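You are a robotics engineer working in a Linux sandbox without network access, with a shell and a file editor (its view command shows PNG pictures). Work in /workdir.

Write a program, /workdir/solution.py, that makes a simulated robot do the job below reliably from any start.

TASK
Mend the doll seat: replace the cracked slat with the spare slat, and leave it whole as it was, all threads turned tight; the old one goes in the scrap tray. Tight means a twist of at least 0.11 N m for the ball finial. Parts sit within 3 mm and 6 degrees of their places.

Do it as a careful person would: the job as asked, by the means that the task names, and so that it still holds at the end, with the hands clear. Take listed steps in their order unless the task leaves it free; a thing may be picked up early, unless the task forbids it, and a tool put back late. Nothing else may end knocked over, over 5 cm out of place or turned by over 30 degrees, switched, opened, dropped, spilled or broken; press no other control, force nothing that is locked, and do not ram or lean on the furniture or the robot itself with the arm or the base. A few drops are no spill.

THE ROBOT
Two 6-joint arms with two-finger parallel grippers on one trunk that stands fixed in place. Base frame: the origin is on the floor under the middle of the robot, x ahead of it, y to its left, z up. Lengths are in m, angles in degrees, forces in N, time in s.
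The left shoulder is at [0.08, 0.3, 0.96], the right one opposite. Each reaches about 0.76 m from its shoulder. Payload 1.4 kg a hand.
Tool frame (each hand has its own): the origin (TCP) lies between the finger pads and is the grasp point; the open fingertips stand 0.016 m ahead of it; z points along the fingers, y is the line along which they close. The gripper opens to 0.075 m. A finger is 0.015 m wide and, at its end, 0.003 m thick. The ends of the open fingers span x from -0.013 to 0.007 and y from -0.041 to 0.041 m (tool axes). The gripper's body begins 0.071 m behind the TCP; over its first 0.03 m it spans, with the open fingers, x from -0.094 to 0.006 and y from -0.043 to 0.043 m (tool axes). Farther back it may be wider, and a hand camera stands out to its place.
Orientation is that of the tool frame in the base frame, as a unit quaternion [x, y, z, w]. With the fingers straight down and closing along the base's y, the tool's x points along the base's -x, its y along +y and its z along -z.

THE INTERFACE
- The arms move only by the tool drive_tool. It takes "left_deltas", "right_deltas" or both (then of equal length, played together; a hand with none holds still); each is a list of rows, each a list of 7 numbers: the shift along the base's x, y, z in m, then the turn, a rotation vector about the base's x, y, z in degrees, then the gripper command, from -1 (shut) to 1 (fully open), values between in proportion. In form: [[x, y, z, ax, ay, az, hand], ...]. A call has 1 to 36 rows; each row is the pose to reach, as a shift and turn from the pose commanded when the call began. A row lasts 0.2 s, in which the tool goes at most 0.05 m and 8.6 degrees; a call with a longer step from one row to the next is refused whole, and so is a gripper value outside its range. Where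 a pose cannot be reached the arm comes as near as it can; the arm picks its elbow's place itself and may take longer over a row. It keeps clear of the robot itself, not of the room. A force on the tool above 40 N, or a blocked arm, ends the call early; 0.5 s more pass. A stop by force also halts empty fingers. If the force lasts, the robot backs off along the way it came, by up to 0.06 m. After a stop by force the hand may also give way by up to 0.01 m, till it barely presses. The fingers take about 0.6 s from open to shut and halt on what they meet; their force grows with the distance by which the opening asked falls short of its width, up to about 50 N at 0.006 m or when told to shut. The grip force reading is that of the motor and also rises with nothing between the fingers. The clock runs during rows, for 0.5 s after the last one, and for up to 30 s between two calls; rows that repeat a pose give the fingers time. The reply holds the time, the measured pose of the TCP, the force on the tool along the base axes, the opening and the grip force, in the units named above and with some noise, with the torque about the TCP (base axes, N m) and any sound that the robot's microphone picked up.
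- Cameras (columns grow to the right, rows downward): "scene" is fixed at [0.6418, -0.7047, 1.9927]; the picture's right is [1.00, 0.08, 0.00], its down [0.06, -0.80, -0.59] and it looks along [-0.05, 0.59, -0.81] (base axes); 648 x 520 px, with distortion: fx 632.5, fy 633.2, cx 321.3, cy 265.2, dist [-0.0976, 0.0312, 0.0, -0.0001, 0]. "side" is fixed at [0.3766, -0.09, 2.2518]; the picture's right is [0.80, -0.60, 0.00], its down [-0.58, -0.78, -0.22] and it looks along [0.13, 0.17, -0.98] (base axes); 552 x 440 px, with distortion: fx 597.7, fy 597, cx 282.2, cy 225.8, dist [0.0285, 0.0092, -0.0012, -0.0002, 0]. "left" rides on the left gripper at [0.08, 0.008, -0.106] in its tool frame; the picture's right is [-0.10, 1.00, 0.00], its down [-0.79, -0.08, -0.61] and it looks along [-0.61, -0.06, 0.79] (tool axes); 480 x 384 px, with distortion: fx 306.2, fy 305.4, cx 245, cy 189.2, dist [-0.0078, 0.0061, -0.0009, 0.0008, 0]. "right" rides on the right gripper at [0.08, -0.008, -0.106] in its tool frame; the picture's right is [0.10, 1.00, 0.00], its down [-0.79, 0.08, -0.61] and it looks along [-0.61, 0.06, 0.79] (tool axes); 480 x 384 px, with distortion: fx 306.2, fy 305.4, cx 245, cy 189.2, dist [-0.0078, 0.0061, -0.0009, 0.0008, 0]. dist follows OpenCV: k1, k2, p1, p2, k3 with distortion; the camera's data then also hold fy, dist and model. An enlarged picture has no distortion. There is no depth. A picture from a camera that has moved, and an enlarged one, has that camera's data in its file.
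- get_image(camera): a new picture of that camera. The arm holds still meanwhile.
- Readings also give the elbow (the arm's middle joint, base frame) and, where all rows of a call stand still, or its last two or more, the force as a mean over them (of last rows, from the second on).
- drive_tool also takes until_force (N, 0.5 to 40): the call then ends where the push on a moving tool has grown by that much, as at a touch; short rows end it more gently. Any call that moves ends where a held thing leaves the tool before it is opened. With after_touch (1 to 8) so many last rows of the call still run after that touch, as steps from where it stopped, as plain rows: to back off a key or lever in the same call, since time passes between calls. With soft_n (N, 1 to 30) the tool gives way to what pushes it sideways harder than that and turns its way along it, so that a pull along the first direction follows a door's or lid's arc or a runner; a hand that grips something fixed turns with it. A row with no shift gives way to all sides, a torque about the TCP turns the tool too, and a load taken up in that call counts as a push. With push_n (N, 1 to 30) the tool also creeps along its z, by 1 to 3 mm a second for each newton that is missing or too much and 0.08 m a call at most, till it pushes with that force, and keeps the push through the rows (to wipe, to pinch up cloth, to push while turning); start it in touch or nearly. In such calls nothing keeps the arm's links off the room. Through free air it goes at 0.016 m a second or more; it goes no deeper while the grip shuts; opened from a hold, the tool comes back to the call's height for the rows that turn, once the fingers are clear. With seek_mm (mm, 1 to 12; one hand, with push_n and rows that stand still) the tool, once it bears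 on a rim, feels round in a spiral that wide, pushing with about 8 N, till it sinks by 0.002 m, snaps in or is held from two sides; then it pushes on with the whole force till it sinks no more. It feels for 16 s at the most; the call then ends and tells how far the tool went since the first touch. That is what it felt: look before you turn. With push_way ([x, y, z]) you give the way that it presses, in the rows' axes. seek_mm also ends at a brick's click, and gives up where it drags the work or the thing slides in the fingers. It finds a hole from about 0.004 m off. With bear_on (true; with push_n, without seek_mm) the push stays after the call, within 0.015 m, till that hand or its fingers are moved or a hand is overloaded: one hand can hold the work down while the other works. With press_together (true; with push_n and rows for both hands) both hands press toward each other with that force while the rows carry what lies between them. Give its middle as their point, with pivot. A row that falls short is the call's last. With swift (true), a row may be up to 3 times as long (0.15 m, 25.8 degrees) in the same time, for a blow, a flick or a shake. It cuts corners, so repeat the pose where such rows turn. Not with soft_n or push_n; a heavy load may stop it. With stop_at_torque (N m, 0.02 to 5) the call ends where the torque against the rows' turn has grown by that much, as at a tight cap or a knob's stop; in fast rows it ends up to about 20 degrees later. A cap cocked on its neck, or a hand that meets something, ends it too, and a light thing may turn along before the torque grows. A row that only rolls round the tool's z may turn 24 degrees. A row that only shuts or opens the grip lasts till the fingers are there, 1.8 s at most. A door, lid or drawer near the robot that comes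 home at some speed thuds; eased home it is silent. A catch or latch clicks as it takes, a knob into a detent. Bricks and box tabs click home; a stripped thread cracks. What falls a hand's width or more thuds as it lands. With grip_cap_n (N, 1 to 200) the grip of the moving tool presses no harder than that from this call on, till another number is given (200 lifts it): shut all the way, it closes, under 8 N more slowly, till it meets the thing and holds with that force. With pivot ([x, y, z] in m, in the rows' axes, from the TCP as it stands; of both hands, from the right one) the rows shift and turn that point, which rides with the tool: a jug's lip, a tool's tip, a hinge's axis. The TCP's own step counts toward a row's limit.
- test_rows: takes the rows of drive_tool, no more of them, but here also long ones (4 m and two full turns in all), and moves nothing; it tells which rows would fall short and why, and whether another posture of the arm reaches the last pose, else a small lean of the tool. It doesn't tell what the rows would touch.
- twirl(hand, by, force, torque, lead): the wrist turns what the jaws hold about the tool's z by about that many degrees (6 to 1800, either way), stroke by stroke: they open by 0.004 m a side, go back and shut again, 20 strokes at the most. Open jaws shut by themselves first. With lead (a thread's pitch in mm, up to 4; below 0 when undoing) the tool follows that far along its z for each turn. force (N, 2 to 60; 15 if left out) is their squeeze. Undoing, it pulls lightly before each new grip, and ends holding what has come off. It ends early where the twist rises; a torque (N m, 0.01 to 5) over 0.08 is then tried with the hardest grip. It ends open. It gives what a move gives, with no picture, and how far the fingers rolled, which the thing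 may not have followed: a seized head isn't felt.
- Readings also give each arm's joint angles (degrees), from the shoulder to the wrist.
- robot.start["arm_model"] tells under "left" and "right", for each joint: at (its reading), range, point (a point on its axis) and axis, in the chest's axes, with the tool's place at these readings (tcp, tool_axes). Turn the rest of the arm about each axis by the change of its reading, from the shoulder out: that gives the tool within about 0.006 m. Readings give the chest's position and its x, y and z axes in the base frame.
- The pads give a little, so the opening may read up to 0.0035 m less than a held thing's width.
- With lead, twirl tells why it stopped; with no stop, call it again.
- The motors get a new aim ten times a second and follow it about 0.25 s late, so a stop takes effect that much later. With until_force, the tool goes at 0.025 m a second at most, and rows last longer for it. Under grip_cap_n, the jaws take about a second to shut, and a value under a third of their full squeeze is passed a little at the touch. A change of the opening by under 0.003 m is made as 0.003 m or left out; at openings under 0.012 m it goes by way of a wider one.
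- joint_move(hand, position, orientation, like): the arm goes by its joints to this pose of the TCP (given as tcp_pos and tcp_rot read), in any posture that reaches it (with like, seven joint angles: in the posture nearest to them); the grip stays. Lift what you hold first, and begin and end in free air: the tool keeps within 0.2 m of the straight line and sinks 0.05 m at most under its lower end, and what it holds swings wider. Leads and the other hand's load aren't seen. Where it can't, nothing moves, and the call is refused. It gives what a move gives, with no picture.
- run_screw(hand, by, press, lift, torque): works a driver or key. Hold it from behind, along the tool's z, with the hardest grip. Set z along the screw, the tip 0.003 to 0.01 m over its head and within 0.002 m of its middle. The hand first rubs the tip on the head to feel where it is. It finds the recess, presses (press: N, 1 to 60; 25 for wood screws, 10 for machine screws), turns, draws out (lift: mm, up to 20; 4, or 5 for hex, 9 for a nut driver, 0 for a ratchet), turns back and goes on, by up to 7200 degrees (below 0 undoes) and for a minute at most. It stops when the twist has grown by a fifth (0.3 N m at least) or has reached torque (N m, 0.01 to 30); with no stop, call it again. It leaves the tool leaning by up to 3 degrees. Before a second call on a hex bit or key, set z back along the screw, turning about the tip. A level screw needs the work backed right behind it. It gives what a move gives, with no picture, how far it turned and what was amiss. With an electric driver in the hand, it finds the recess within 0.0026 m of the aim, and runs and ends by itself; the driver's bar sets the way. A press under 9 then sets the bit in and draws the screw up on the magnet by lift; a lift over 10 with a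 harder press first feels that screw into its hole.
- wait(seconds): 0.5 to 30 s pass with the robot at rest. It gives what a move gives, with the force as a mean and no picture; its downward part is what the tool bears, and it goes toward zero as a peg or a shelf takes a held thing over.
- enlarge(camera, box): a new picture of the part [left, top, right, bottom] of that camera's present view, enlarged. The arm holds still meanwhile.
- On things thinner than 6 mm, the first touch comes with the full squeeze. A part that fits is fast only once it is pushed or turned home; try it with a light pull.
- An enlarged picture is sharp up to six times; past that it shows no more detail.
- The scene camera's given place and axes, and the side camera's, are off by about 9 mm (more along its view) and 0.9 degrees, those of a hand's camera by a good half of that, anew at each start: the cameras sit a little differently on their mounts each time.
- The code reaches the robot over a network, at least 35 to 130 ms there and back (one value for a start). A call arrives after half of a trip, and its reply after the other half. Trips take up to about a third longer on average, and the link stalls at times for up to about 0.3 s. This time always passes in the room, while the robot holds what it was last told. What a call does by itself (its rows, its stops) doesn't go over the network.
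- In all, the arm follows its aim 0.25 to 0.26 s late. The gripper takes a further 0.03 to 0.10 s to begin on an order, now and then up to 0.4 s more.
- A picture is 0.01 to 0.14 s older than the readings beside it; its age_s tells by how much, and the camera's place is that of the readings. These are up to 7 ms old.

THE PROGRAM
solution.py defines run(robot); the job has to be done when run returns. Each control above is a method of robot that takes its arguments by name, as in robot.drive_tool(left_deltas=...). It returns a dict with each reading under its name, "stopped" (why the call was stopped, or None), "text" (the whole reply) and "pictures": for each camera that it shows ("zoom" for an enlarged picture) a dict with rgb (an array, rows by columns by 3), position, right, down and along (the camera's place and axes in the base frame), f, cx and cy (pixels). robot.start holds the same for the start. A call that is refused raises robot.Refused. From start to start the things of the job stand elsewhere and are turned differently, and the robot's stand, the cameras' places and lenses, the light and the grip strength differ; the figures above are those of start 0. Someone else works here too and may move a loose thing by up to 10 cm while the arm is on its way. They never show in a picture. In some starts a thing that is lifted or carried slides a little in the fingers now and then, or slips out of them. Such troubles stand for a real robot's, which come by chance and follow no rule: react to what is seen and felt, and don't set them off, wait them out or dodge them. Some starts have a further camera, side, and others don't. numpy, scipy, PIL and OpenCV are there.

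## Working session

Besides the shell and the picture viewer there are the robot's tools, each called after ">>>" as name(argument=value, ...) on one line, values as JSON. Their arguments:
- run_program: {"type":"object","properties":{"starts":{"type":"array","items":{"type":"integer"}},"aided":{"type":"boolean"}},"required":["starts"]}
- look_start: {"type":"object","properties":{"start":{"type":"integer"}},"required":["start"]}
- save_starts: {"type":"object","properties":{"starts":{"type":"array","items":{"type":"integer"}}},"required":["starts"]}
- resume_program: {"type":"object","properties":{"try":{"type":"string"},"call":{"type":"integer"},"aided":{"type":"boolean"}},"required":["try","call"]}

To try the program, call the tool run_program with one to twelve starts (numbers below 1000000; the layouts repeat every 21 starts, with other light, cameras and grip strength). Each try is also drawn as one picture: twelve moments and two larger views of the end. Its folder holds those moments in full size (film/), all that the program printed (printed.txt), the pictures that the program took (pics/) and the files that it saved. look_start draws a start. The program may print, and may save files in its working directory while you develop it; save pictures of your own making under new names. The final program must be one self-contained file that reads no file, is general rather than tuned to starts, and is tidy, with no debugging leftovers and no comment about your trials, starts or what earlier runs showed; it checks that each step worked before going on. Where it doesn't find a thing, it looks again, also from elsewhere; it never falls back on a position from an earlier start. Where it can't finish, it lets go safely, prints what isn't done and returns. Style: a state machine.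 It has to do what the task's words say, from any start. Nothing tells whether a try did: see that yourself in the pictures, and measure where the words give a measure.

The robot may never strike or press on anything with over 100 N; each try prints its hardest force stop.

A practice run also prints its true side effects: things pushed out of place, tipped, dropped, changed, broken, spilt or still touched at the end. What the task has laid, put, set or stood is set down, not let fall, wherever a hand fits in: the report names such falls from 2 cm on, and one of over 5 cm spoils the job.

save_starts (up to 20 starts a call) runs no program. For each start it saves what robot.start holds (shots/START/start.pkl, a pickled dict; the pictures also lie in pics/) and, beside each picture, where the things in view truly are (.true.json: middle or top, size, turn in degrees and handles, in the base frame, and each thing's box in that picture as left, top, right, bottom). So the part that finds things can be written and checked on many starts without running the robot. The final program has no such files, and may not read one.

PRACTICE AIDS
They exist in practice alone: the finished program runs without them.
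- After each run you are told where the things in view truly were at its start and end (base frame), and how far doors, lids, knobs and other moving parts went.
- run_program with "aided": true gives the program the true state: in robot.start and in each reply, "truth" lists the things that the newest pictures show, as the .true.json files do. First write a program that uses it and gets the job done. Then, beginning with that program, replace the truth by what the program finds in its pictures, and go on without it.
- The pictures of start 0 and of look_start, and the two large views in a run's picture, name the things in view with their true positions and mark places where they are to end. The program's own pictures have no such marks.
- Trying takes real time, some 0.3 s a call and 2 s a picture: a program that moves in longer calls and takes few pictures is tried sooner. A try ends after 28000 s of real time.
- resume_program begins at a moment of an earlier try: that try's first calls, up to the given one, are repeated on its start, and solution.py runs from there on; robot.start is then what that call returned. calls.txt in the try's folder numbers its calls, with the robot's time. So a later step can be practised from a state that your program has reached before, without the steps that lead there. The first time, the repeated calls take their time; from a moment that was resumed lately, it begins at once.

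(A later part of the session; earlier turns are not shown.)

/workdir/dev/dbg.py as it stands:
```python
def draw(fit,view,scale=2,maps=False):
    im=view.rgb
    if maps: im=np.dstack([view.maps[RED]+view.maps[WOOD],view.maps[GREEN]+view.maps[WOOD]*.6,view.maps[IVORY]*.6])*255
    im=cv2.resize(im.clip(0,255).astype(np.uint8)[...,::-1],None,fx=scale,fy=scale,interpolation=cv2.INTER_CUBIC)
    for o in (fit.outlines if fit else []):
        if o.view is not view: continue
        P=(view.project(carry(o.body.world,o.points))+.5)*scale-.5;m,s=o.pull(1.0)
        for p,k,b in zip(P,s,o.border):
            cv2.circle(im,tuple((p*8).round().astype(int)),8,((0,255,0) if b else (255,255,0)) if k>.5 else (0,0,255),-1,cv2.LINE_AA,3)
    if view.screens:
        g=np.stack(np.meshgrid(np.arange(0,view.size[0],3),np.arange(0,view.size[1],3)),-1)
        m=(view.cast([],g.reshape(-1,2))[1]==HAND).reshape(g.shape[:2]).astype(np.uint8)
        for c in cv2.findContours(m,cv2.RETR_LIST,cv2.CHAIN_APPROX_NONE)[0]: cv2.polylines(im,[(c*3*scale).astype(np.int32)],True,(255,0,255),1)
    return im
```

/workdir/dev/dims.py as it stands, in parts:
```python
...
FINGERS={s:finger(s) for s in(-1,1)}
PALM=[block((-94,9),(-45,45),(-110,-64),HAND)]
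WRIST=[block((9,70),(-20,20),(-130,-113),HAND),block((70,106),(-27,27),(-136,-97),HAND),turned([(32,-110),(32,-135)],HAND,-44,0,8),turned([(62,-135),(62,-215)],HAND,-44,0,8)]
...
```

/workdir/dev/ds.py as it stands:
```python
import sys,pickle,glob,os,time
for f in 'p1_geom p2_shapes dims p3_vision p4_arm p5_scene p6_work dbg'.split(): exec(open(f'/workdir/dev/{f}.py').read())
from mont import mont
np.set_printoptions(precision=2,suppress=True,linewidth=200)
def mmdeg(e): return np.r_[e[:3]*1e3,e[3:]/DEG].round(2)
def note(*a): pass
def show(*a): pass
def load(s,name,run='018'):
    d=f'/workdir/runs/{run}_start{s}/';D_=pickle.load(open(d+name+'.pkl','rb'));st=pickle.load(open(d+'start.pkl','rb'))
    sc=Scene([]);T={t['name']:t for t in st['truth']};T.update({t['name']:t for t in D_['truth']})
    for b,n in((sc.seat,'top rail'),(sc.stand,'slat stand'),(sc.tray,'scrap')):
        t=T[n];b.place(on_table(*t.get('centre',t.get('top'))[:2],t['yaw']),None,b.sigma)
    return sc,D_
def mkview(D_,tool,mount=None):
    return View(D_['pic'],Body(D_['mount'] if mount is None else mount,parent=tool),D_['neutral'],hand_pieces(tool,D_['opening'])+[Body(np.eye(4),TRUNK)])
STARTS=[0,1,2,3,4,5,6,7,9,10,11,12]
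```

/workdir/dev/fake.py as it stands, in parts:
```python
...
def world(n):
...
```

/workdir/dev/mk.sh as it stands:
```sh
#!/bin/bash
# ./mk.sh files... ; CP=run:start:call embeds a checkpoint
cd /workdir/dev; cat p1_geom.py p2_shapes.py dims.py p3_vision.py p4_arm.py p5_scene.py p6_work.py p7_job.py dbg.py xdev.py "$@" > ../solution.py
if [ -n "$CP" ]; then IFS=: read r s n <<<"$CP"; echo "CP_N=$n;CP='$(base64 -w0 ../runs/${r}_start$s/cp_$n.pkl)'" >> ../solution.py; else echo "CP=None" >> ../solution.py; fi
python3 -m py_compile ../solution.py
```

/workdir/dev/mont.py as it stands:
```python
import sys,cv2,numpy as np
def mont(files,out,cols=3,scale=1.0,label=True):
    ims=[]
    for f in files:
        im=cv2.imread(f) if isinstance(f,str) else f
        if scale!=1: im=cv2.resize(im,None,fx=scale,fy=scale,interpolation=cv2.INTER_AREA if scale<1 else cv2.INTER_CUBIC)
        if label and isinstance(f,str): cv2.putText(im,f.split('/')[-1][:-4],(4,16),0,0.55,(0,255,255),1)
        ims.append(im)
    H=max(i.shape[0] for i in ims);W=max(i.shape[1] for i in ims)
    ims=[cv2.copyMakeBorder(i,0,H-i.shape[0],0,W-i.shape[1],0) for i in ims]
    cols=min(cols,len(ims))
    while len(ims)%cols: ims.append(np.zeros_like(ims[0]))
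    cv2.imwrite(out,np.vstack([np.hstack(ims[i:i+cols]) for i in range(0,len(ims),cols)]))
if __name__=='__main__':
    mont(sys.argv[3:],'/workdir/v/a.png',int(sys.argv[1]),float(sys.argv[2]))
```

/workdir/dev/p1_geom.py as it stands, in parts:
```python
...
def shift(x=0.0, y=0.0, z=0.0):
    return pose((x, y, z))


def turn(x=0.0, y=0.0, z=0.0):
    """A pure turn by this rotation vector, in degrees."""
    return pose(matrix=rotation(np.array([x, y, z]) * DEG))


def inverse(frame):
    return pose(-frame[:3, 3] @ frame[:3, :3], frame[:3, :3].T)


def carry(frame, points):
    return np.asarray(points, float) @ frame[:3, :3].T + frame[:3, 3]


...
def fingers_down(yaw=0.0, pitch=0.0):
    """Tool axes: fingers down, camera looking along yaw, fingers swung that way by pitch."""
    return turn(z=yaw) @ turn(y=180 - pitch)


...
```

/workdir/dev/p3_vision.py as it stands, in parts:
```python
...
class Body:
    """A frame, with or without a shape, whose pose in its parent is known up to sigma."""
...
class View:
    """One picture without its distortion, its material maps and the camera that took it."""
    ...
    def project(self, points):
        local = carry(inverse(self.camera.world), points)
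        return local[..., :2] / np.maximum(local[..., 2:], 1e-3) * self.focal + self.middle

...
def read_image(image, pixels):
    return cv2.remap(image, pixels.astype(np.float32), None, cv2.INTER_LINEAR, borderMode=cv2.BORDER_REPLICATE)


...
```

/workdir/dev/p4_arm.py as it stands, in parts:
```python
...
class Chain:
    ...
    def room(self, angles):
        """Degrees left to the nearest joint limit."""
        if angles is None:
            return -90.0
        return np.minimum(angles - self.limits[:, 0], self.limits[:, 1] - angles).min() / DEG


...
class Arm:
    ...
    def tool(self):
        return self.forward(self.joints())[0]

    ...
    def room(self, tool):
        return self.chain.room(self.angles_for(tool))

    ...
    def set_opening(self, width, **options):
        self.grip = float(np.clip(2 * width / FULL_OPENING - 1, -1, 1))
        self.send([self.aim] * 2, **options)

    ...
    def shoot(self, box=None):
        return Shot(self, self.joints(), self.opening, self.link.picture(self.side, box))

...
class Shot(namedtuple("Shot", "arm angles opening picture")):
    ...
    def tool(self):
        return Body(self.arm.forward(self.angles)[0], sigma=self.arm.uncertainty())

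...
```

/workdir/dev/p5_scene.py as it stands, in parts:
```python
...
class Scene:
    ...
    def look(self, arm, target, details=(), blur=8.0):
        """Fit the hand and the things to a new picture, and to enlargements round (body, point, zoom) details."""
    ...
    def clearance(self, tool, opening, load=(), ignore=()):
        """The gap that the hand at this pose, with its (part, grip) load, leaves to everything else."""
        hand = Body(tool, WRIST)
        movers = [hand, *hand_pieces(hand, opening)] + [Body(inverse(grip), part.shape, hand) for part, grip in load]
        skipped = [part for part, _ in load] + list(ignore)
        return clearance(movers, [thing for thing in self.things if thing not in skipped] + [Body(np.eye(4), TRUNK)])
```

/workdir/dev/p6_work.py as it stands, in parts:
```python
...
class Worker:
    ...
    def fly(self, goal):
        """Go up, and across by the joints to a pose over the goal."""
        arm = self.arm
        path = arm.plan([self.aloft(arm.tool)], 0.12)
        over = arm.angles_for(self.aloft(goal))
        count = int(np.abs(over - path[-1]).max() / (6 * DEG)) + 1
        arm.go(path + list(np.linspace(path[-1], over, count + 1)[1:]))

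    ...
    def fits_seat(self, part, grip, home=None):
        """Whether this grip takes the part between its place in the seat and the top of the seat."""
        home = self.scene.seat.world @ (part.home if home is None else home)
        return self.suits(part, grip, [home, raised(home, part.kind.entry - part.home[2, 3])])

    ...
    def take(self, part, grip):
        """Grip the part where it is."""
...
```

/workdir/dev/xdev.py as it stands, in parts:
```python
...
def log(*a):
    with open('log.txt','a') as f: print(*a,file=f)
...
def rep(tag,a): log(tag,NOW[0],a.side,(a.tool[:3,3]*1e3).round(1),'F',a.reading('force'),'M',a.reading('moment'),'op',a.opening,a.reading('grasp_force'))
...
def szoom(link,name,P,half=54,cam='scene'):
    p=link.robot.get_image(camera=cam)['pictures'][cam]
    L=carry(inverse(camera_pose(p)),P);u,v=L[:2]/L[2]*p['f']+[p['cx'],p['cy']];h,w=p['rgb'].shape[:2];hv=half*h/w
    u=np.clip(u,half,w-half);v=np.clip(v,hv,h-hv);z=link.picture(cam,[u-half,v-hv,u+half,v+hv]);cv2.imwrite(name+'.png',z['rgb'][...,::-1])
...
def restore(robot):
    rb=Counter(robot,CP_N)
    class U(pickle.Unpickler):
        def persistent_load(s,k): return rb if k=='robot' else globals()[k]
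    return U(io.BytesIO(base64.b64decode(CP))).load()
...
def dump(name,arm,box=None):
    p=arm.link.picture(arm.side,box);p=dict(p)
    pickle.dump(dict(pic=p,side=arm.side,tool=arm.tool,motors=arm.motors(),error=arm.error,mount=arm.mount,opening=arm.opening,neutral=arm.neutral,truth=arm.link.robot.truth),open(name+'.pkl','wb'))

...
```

View /workdir/v/a.png

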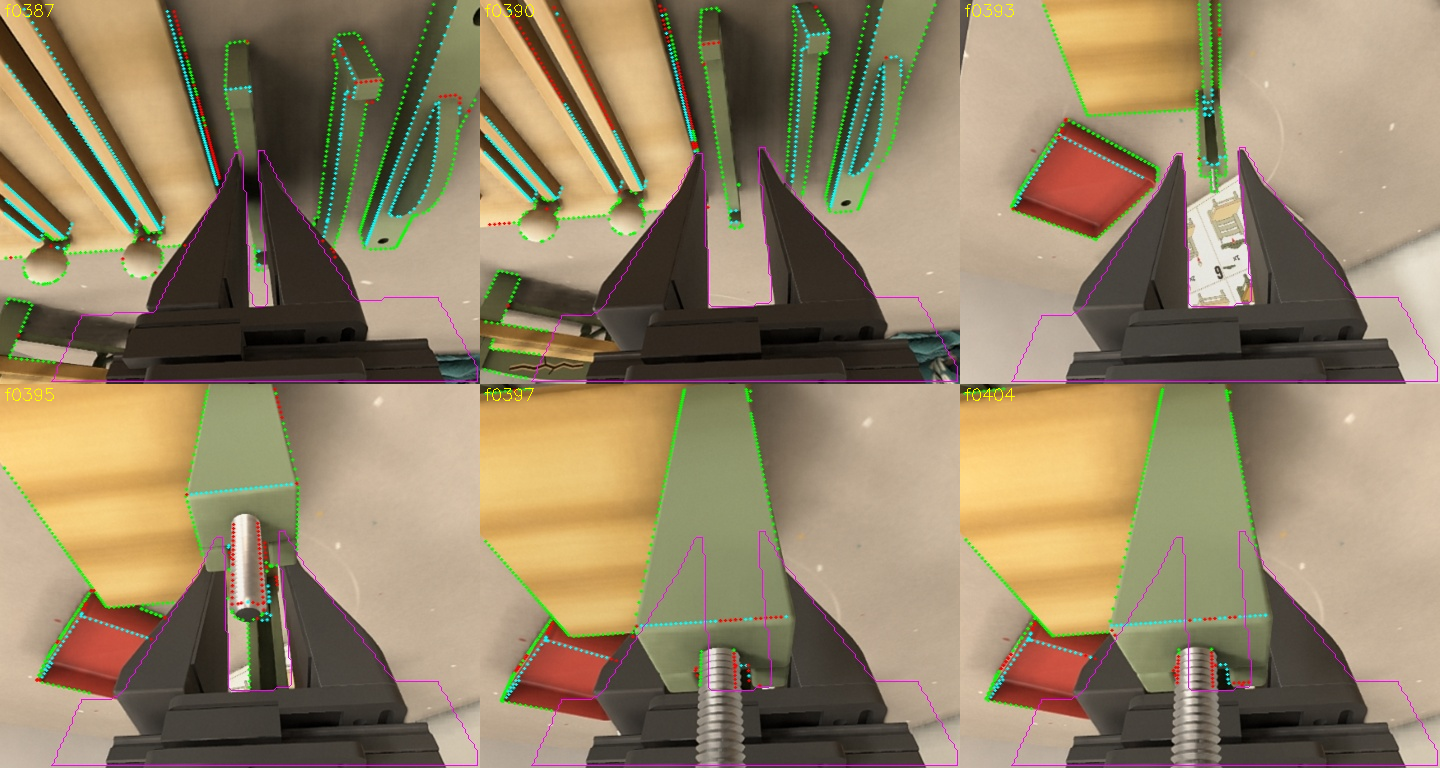

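```bash
cd /workdir/runs; tail -4 022_start8/calls.txt | cut -c1-400; tail -3 022_start11/calls.txt | cut -c1-400; ls 022_start8/film; cd ../dev; cat > e27.py <<'EOF'
def run(robot):
    j=restore(robot);W=j.left;arm=W.arm;sc=j.scene;p=j.cracked
    k,grip=next((k,g) for k,g in enumerate(p.kind.grips) if W.fits_seat(p,g));log('grip',k,sc.clearance(p.world@grip,.026,ignore=[p]),sc.clearance(p.world@grip,.008,ignore=[p]))
    try: W.take(p,grip)
    except Trouble as e: log(e)
    rep('closed',arm);W.look()
    for cam in('scene','side'):
        try: szoom(j.link,cam,p.world[:3,3]+[0,0,.08],cam=cam)
        except Exception as e: log(e)
EOF
CP=022:8:390 ./mk.sh e27.py
```

```text
402 750.6 s drive_tool
403 751.6 s drive_tool
404 751.8 s get_image
405 754.1 s drive_tool
618 947.1 s drive_tool
619 947.2 s get_image
620 949.3 s drive_tool
00_0s.png
01_28s.png
02_72s.png
03_96s.png
04_130s.png
05_164s.png
06_235s.png
07_298s.png
08_380s.png
09_477s.png
10_621s.png
11_754s.png
```

>>> resume_program(try="022_start8", call=390, aided=true)

```text
start 8: the program ran to its end; ended at 752 s after 18 calls; force stops 0; side effects: dc chair is still touched; picture: runs/023_start8/film.png
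truly, at the start (base frame, m): doll seat frame middle [0.371, 0.044, 0.815], turned -8.0 degrees; spare slat middle [0.217, 0.318, 0.746], turned -47.0 degrees; back slat middle [0.379, 0.103, 0.835], turned -8.0 degrees; back slat middle [0.379, 0.103, 0.869], turned -8.0 degrees; top rail middle [0.379, 0.103, 0.903], turned -8.0 degrees; ball finial middle [0.308, 0.113, 0.916], turned -8.0 degrees; ball finial middle [0.451, 0.092, 0.916], turned -8.0 degrees; cracked slat middle [0.379, 0.103, 0.801], turned -8.0 degrees; scrap top [0.601, -0.12, 0.724], turned -50.0 degrees; slat stand middle [0.239, 0.339, 0.73], turned -47.0 degrees; scrap tray middle [0.601, -0.12, 0.737], turned -50.0 degrees
truly, at the end (base frame, m): doll seat frame middle [0.37, 0.046, 0.815], turned -6.0 degrees; spare slat middle [0.217, 0.318, 0.746], turned -47.0 degrees; back slat middle [0.386, 0.417, 0.737], turned -49.0 degrees; back slat middle [0.419, 0.443, 0.737], turned -49.0 degrees; top rail middle [0.45, 0.47, 0.736], turned -49.0 degrees; ball finial middle [0.363, 0.331, 0.744], turned 74.0 degrees; ball finial middle [0.315, 0.289, 0.744], turned 76.0 degrees; cracked slat middle [0.376, 0.105, 0.801], turned -6.0 degrees; scrap top [0.601, -0.12, 0.724], turned -50.0 degrees; slat stand middle [0.239, 0.338, 0.73], turned -47.0 degrees; scrap tray middle [0.601, -0.12, 0.737], turned -50.0 degrees
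```

```bash
cd /workdir/runs; cat 023_start8/log.txt | cut -c1-200 | grep -v look; cd ../dev; python3 mont.py 2 1 $(ls ../runs/023_start8/{scene,side}.png 2>/dev/null)
```

```text
grip 0 0.005160236548875111 0.005160236548875111
742 align [-1.47  2.03 -2.22  0.17 -0.61  0.39]
744 align [ 0.74 -2.27 -0.73 -0.27  0.29 -0.49]
749 align [-0.36 -0.59 -0.23  0.4   0.38 -0.14]
the lowest slat is not between the fingers
closed 751.3 left [361.2 110.5 817.4] F [2.3, -1.5, -0.5] M [0.16, 0.15, -0.01] op 0.0135 14.5
```

View /workdir/v/a.png

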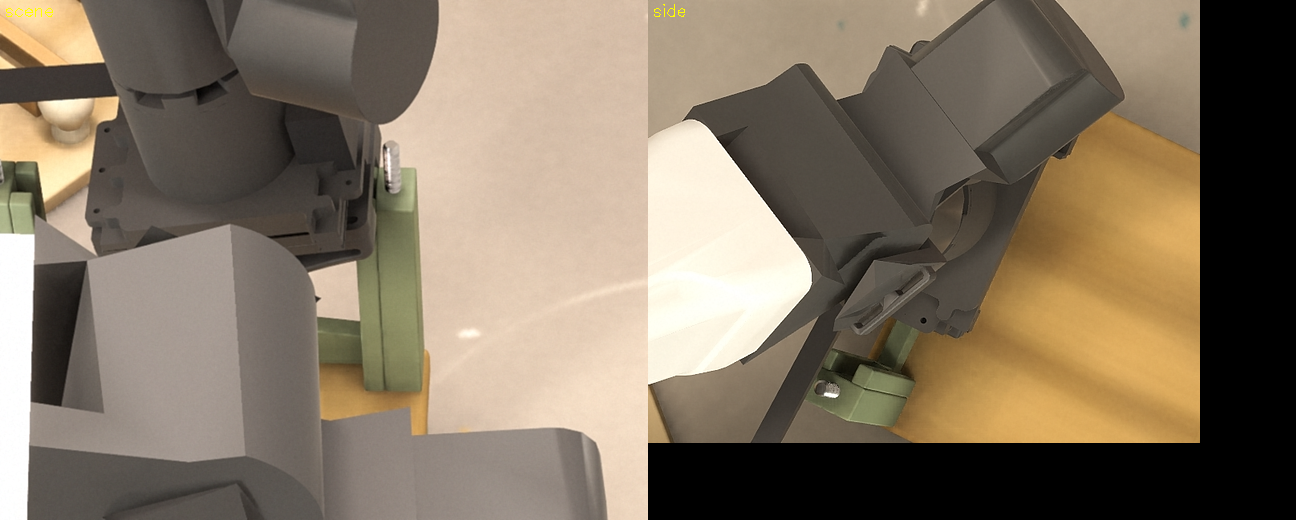

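```bash
cd /workdir/dev; cat > e28.py <<'EOF'
def run(robot):
    j=restore(robot);L=j.left;R=j.right
    L.fly(shift(.42,.14,1.06)@fingers_down(0,20));L.arm.set_opening(.008)
    c=carry(L.arm.tool,[-.03,0,-.05])
    for k,(ang,up) in enumerate(((90,0),(60,-20))):
        best=None
        for roll in range(0,360,15):
            cam=shift(*c)@turn(z=ang)@turn(y=90+up)@turn(z=roll)@shift(z=-.26);T=cam@inverse(R.arm.mount);r=R.arm.room(T)
            if best is None or r>best[0]: best=r,T
        log(best[0]);R.fly(best[1])
        for op in(.008,.04):
            L.arm.set_opening(op);s=R.arm.shoot()
            pickle.dump((dict(s.picture),R.arm.tool@R.arm.mount,L.arm.tool,L.arm.opening),open(f'g{k}{op}.pkl','wb'))
EOF
CP=022:8:22 ./mk.sh e28.py
```

```text
(no output)
```

>>> resume_program(try="022_start8", call=22, aided=true)

```text
start 8: the program ran to its end; ended at 61 s after 12 calls; force stops 0; side effects: none; picture: runs/024_start8/film.png
truly, at the start (base frame, m): doll seat frame middle [0.371, 0.044, 0.815], turned -8.0 degrees; spare slat middle [0.217, 0.318, 0.746], turned -47.0 degrees; back slat middle [0.379, 0.103, 0.835], turned -8.0 degrees; back slat middle [0.379, 0.103, 0.869], turned -8.0 degrees; top rail middle [0.379, 0.103, 0.903], turned -8.0 degrees; ball finial middle [0.308, 0.113, 0.916], turned -8.0 degrees; ball finial middle [0.451, 0.092, 0.916], turned -8.0 degrees; cracked slat middle [0.379, 0.103, 0.801], turned -8.0 degrees; scrap top [0.601, -0.12, 0.724], turned -50.0 degrees; slat stand middle [0.239, 0.339, 0.73], turned -47.0 degrees; scrap tray middle [0.601, -0.12, 0.737], turned -50.0 degrees
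truly, at the end (base frame, m): doll seat frame middle [0.371, 0.044, 0.815], turned -8.0 degrees; spare slat middle [0.217, 0.318, 0.746], turned -47.0 degrees; back slat middle [0.379, 0.103, 0.835], turned -8.0 degrees; back slat middle [0.379, 0.103, 0.869], turned -8.0 degrees; top rail middle [0.379, 0.103, 0.903], turned -8.0 degrees; ball finial middle [0.308, 0.113, 0.916], turned -8.0 degrees; ball finial middle [0.451, 0.092, 0.916], turned -8.0 degrees; cracked slat middle [0.379, 0.103, 0.801], turned -8.0 degrees; scrap top [0.601, -0.12, 0.724], turned -50.0 degrees; slat stand middle [0.239, 0.339, 0.73], turned -47.0 degrees; scrap tray middle [0.601, -0.12, 0.737], turned -50.0 degrees
```

```bash
cd /workdir/dev; cat ../runs/024_start8/log.txt; cat > t23.py <<'EOF'
from ds import *
ims=[]
for n in('g00.008','g00.04','g10.04'):
    pic,cam,T,op=pickle.load(open(f'../runs/024_start8/{n}.pkl','rb'));v=View(pic,Body(cam))
    g=np.stack(np.meshgrid(np.arange(-.13,.13,.0004),np.arange(-.17,.05,.0004)),-1)
    P=carry(T,np.dstack([g[...,0],np.full(g.shape[:2],-op/2-.004),g[...,1]]));im=(255*(read_image(v.rgb,v.project(P))/255)**.55).clip(0,255).astype(np.uint8)[...,::-1].copy()
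    for x in range(-120,130,20): cv2.putText(im,str(x),(int((x+130)/.4)-10,12),0,.4,(0,255,255),1);cv2.line(im,(int((x+130)/.4),14),(int((x+130)/.4),22),(0,255,255))
    for z in range(-160,50,20): cv2.putText(im,str(z),(0,int((z+170)/.4)+4),0,.4,(0,255,255),1)
    for s in FINGERS[1]+PALM+WRIST:
        h=cv2.convexHull(((s.points[:,[0,2]]+[.13,.17])/.0004).astype(np.int32));cv2.polylines(im,[h],True,(255,0,255),1)
    ims.append(im)
mont(ims,'/workdir/v/a.png',3)
EOF
python3 t23.py
```

```text
60.74234742060073
56.56503928804103
```

View /workdir/v/a.png

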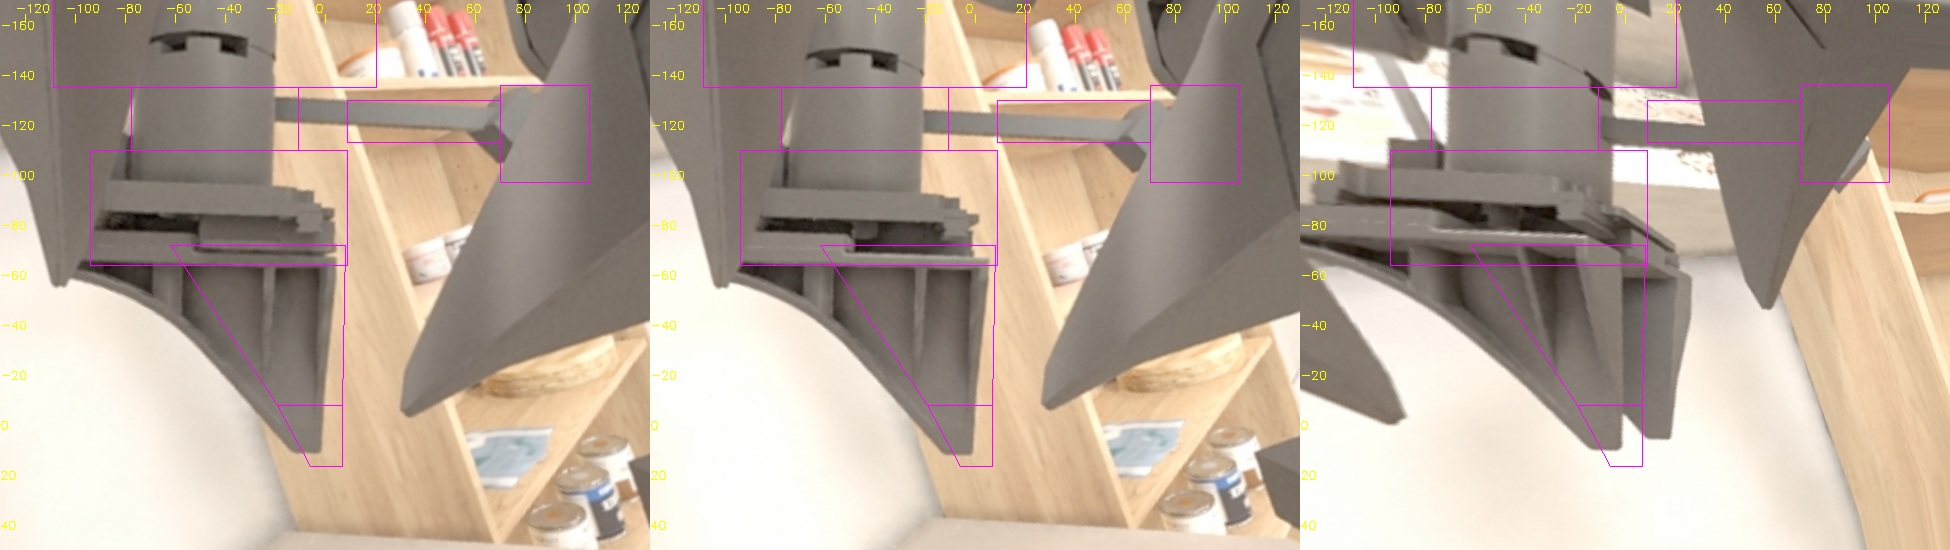

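```bash
cd /workdir/runs; sed -n '/cp 329/,/cp 486/p' 022_start11/log.txt | grep -v "look#" | cut -c1-130 | sed -E 's/ +/ /g' | head -60; echo; sed -n '/^677 height/,/^770 height/p' 022_start3/log.txt | grep align | sed -E 's/ +/ /g'| head -24
```

```text
## cp 329 remove top rail t=634.6
649 align [-2.27 -0.27 0.38 -0.52 -0.52 0.13]
651 align [-1.61 1.24 5.8 -0.23 -0.65 0.09]
652 align [-0.39 3.21 3.76 -0.07 -0.23 0.06]
658 align [ 1.9 -0.13 0.3 -0.91 -0. -0.1 ]
664 align [-1.68 0.45 0.55 -0.64 0.86 -0.06]
670 align [-0.69 0.2 0.36 -0.74 0.56 0.04]
675 out [ 1.28 0.37 32.81 0.04 -0.15 -0.01]
 truth ('doll se', 438, 138, 815, -61.0, 0) ('top rai', 491, 168, 934, -61.0, 0)
## cp 364 park top rail t=675.0
675 place [ 40. 245. 0. 0. 0. 0.]
683 align [ 3.76 -0.26 -23.92 -1.19 2.51 -0.11]
686 align [ -4.23 -10.88 -4.69 0.06 0.65 -0.06]
688 align [ -2.52 -10.45 -6.07 0.49 1.23 -0.42]
689 align [ -2.09 -14.11 -7.04 0.25 1.98 -0.75]
690 align [-4.21 -8.85 -9.03 0.38 2.05 -0.38]
692 align [-3.23 -8.41 -8.1 -2.68 -0.27 0.41]
693 align [-3.88 -9.45 -9.82 -3.75 -0.72 0.73]
695 align [ -3.67 -10.24 -9.14 -1.81 0.46 0.29]
696 align [ -3.85 -10.24 -9.59 -1.95 0.84 0.29]
698 align [ -3.51 -11.14 -9.59 -2.28 0.76 0.31]
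699 align [ -3.68 -11.43 -9.45 -2.72 0.43 0.39]
701 align [ -3.68 -11.73 -9.35 -2.98 0.27 0.41]
702 align [ -3.73 -11.96 -9.63 -2.93 0.42 0.32]
704 align [ -3.75 -11.92 -9.61 -2.99 0.51 0.33]
709 down [ 4.27 12.29 18.48 3.51 -0.55 -0.37]
 truth ('top rai', 462, 486, 736, -55.0, 1)
## cp 407 remove top slat t=711.9
720 align [ 6.82 -6.46 5.79 -0.51 -2.1 -0.68]
722 align [-0.9 2.74 -2.1 0.36 0.42 0.39]
724 align [12.82 -4.87 20.94 -1.34 -4.28 -0.55]
726 align [-3.36 -0.57 2.12 0.25 0.11 -0.04]
735 align [12.66 -4.21 21.17 -0.92 -3.66 -0.73]
737 align [ 0.52 3.71 -0.15 0.32 -0.54 0.65]
743 align [ 2.21 3.71 2.56 0.32 -0.86 -0.1 ]
752 align [13.21 -4.87 20.98 -2.05 -3.35 0.45]
754 align [ 2.36 -0.01 4.23 0.04 -0.77 -0.81]
756 align [ 0.28 -1.21 -1.05 0.2 0.1 0.11]
762 align [ 6.8 -2.75 6.05 -0.01 -1.27 -0. ]
763 align [ 7.33 3.48 23.21 -0.77 -3.44 -0.19]
765 align [ 5.57 -1.38 9.01 -0.16 -1.43 -0.1 ]
767 align [ 0.06 0.03 0.3 0.32 -0.16 0.11]
772 out [-1.29 -2.1 38.62 0.25 0. -0.26]
 truth ('doll se', 436, 138, 815, -60.0, 0) ('spare s', 209, 380, 746, -54.0, 0) ('back sl', 487, 167, 835, -60.0, 0) ('back 
## cp 462 park top slat t=772.3
772 place [ 40. 200. 0. 0. 0. 0.]
780 align [22.53 17.49 7.71 3.32 -3.75 0.29]
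783 align [-4.17 1.91 0.57 0.72 1.31 -0.91]
789 align [ 2.55 0.65 2.77 0. -0.06 -1.04]
792 down [-5.05 -2.36 -0.34 -1.55 1.45 1.17]
 truth ('spare s', 209, 380, 746, -54.0, 0) ('back sl', 487, 167, 835, -60.0, 0) ('back sl', 414, 479, 737, -53.0, 3) ('crack
## cp 486 remove middle slat t=795.2

690 align [ 3.86 4.44 1.93 0.31 -0.69 -0.26]
692 align [ 0.43 -2.02 3.39 -0.25 -0.45 -0.02]
698 align [-5.88 0.59 -7.21 0.53 1.6 0.02]
700 align [-4.04 1.3 -6.64 -0.01 1.26 0.16]
702 align [-3.92 2.29 -7.21 0.31 1.38 0.27]
704 align [-3.89 2.17 -5.96 0.64 1.36 0.27]
705 align [ 2.92 -0.38 2.82 -0.11 -1.03 -0.39]
712 align [ -8.6 1.01 -19.74 0.38 3.27 -0.35]
715 align [ 0.17 1.47 -3.49 0.56 0.42 0.52]
722 align [-11.93 2.08 -22.16 0.52 4.58 0.58]
724 align [ 6.54 0.22 8.19 -0.17 -2.32 -0.28]
726 align [-7.01 1.68 -8.31 0.33 2.11 0.25]
727 align [-1.39 1.15 -6.69 0.2 0.66 -0.09]
729 align [-2.53 1.13 -5.89 0.16 1.15 0.27]
743 align [ 3.05 2.53 0.66 -0.18 -0.33 -0.2 ]
750 align [-3.78 -0.4 -6.17 -1.01 1.66 -0.47]
752 align [ 2.02 2.6 -0.26 0.02 -0.54 0.6 ]
758 align [-2.07 -0.24 -3.63 -0.86 0.73 0.61]
766 align [-15.68 2.46 -33.53 -0.03 6.24 0.59]
768 align [-0.24 2.51 -7.68 0.33 0.59 -0.08]
770 align [-0.13 -1.16 1.76 -0.16 0.06 0.33]
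```

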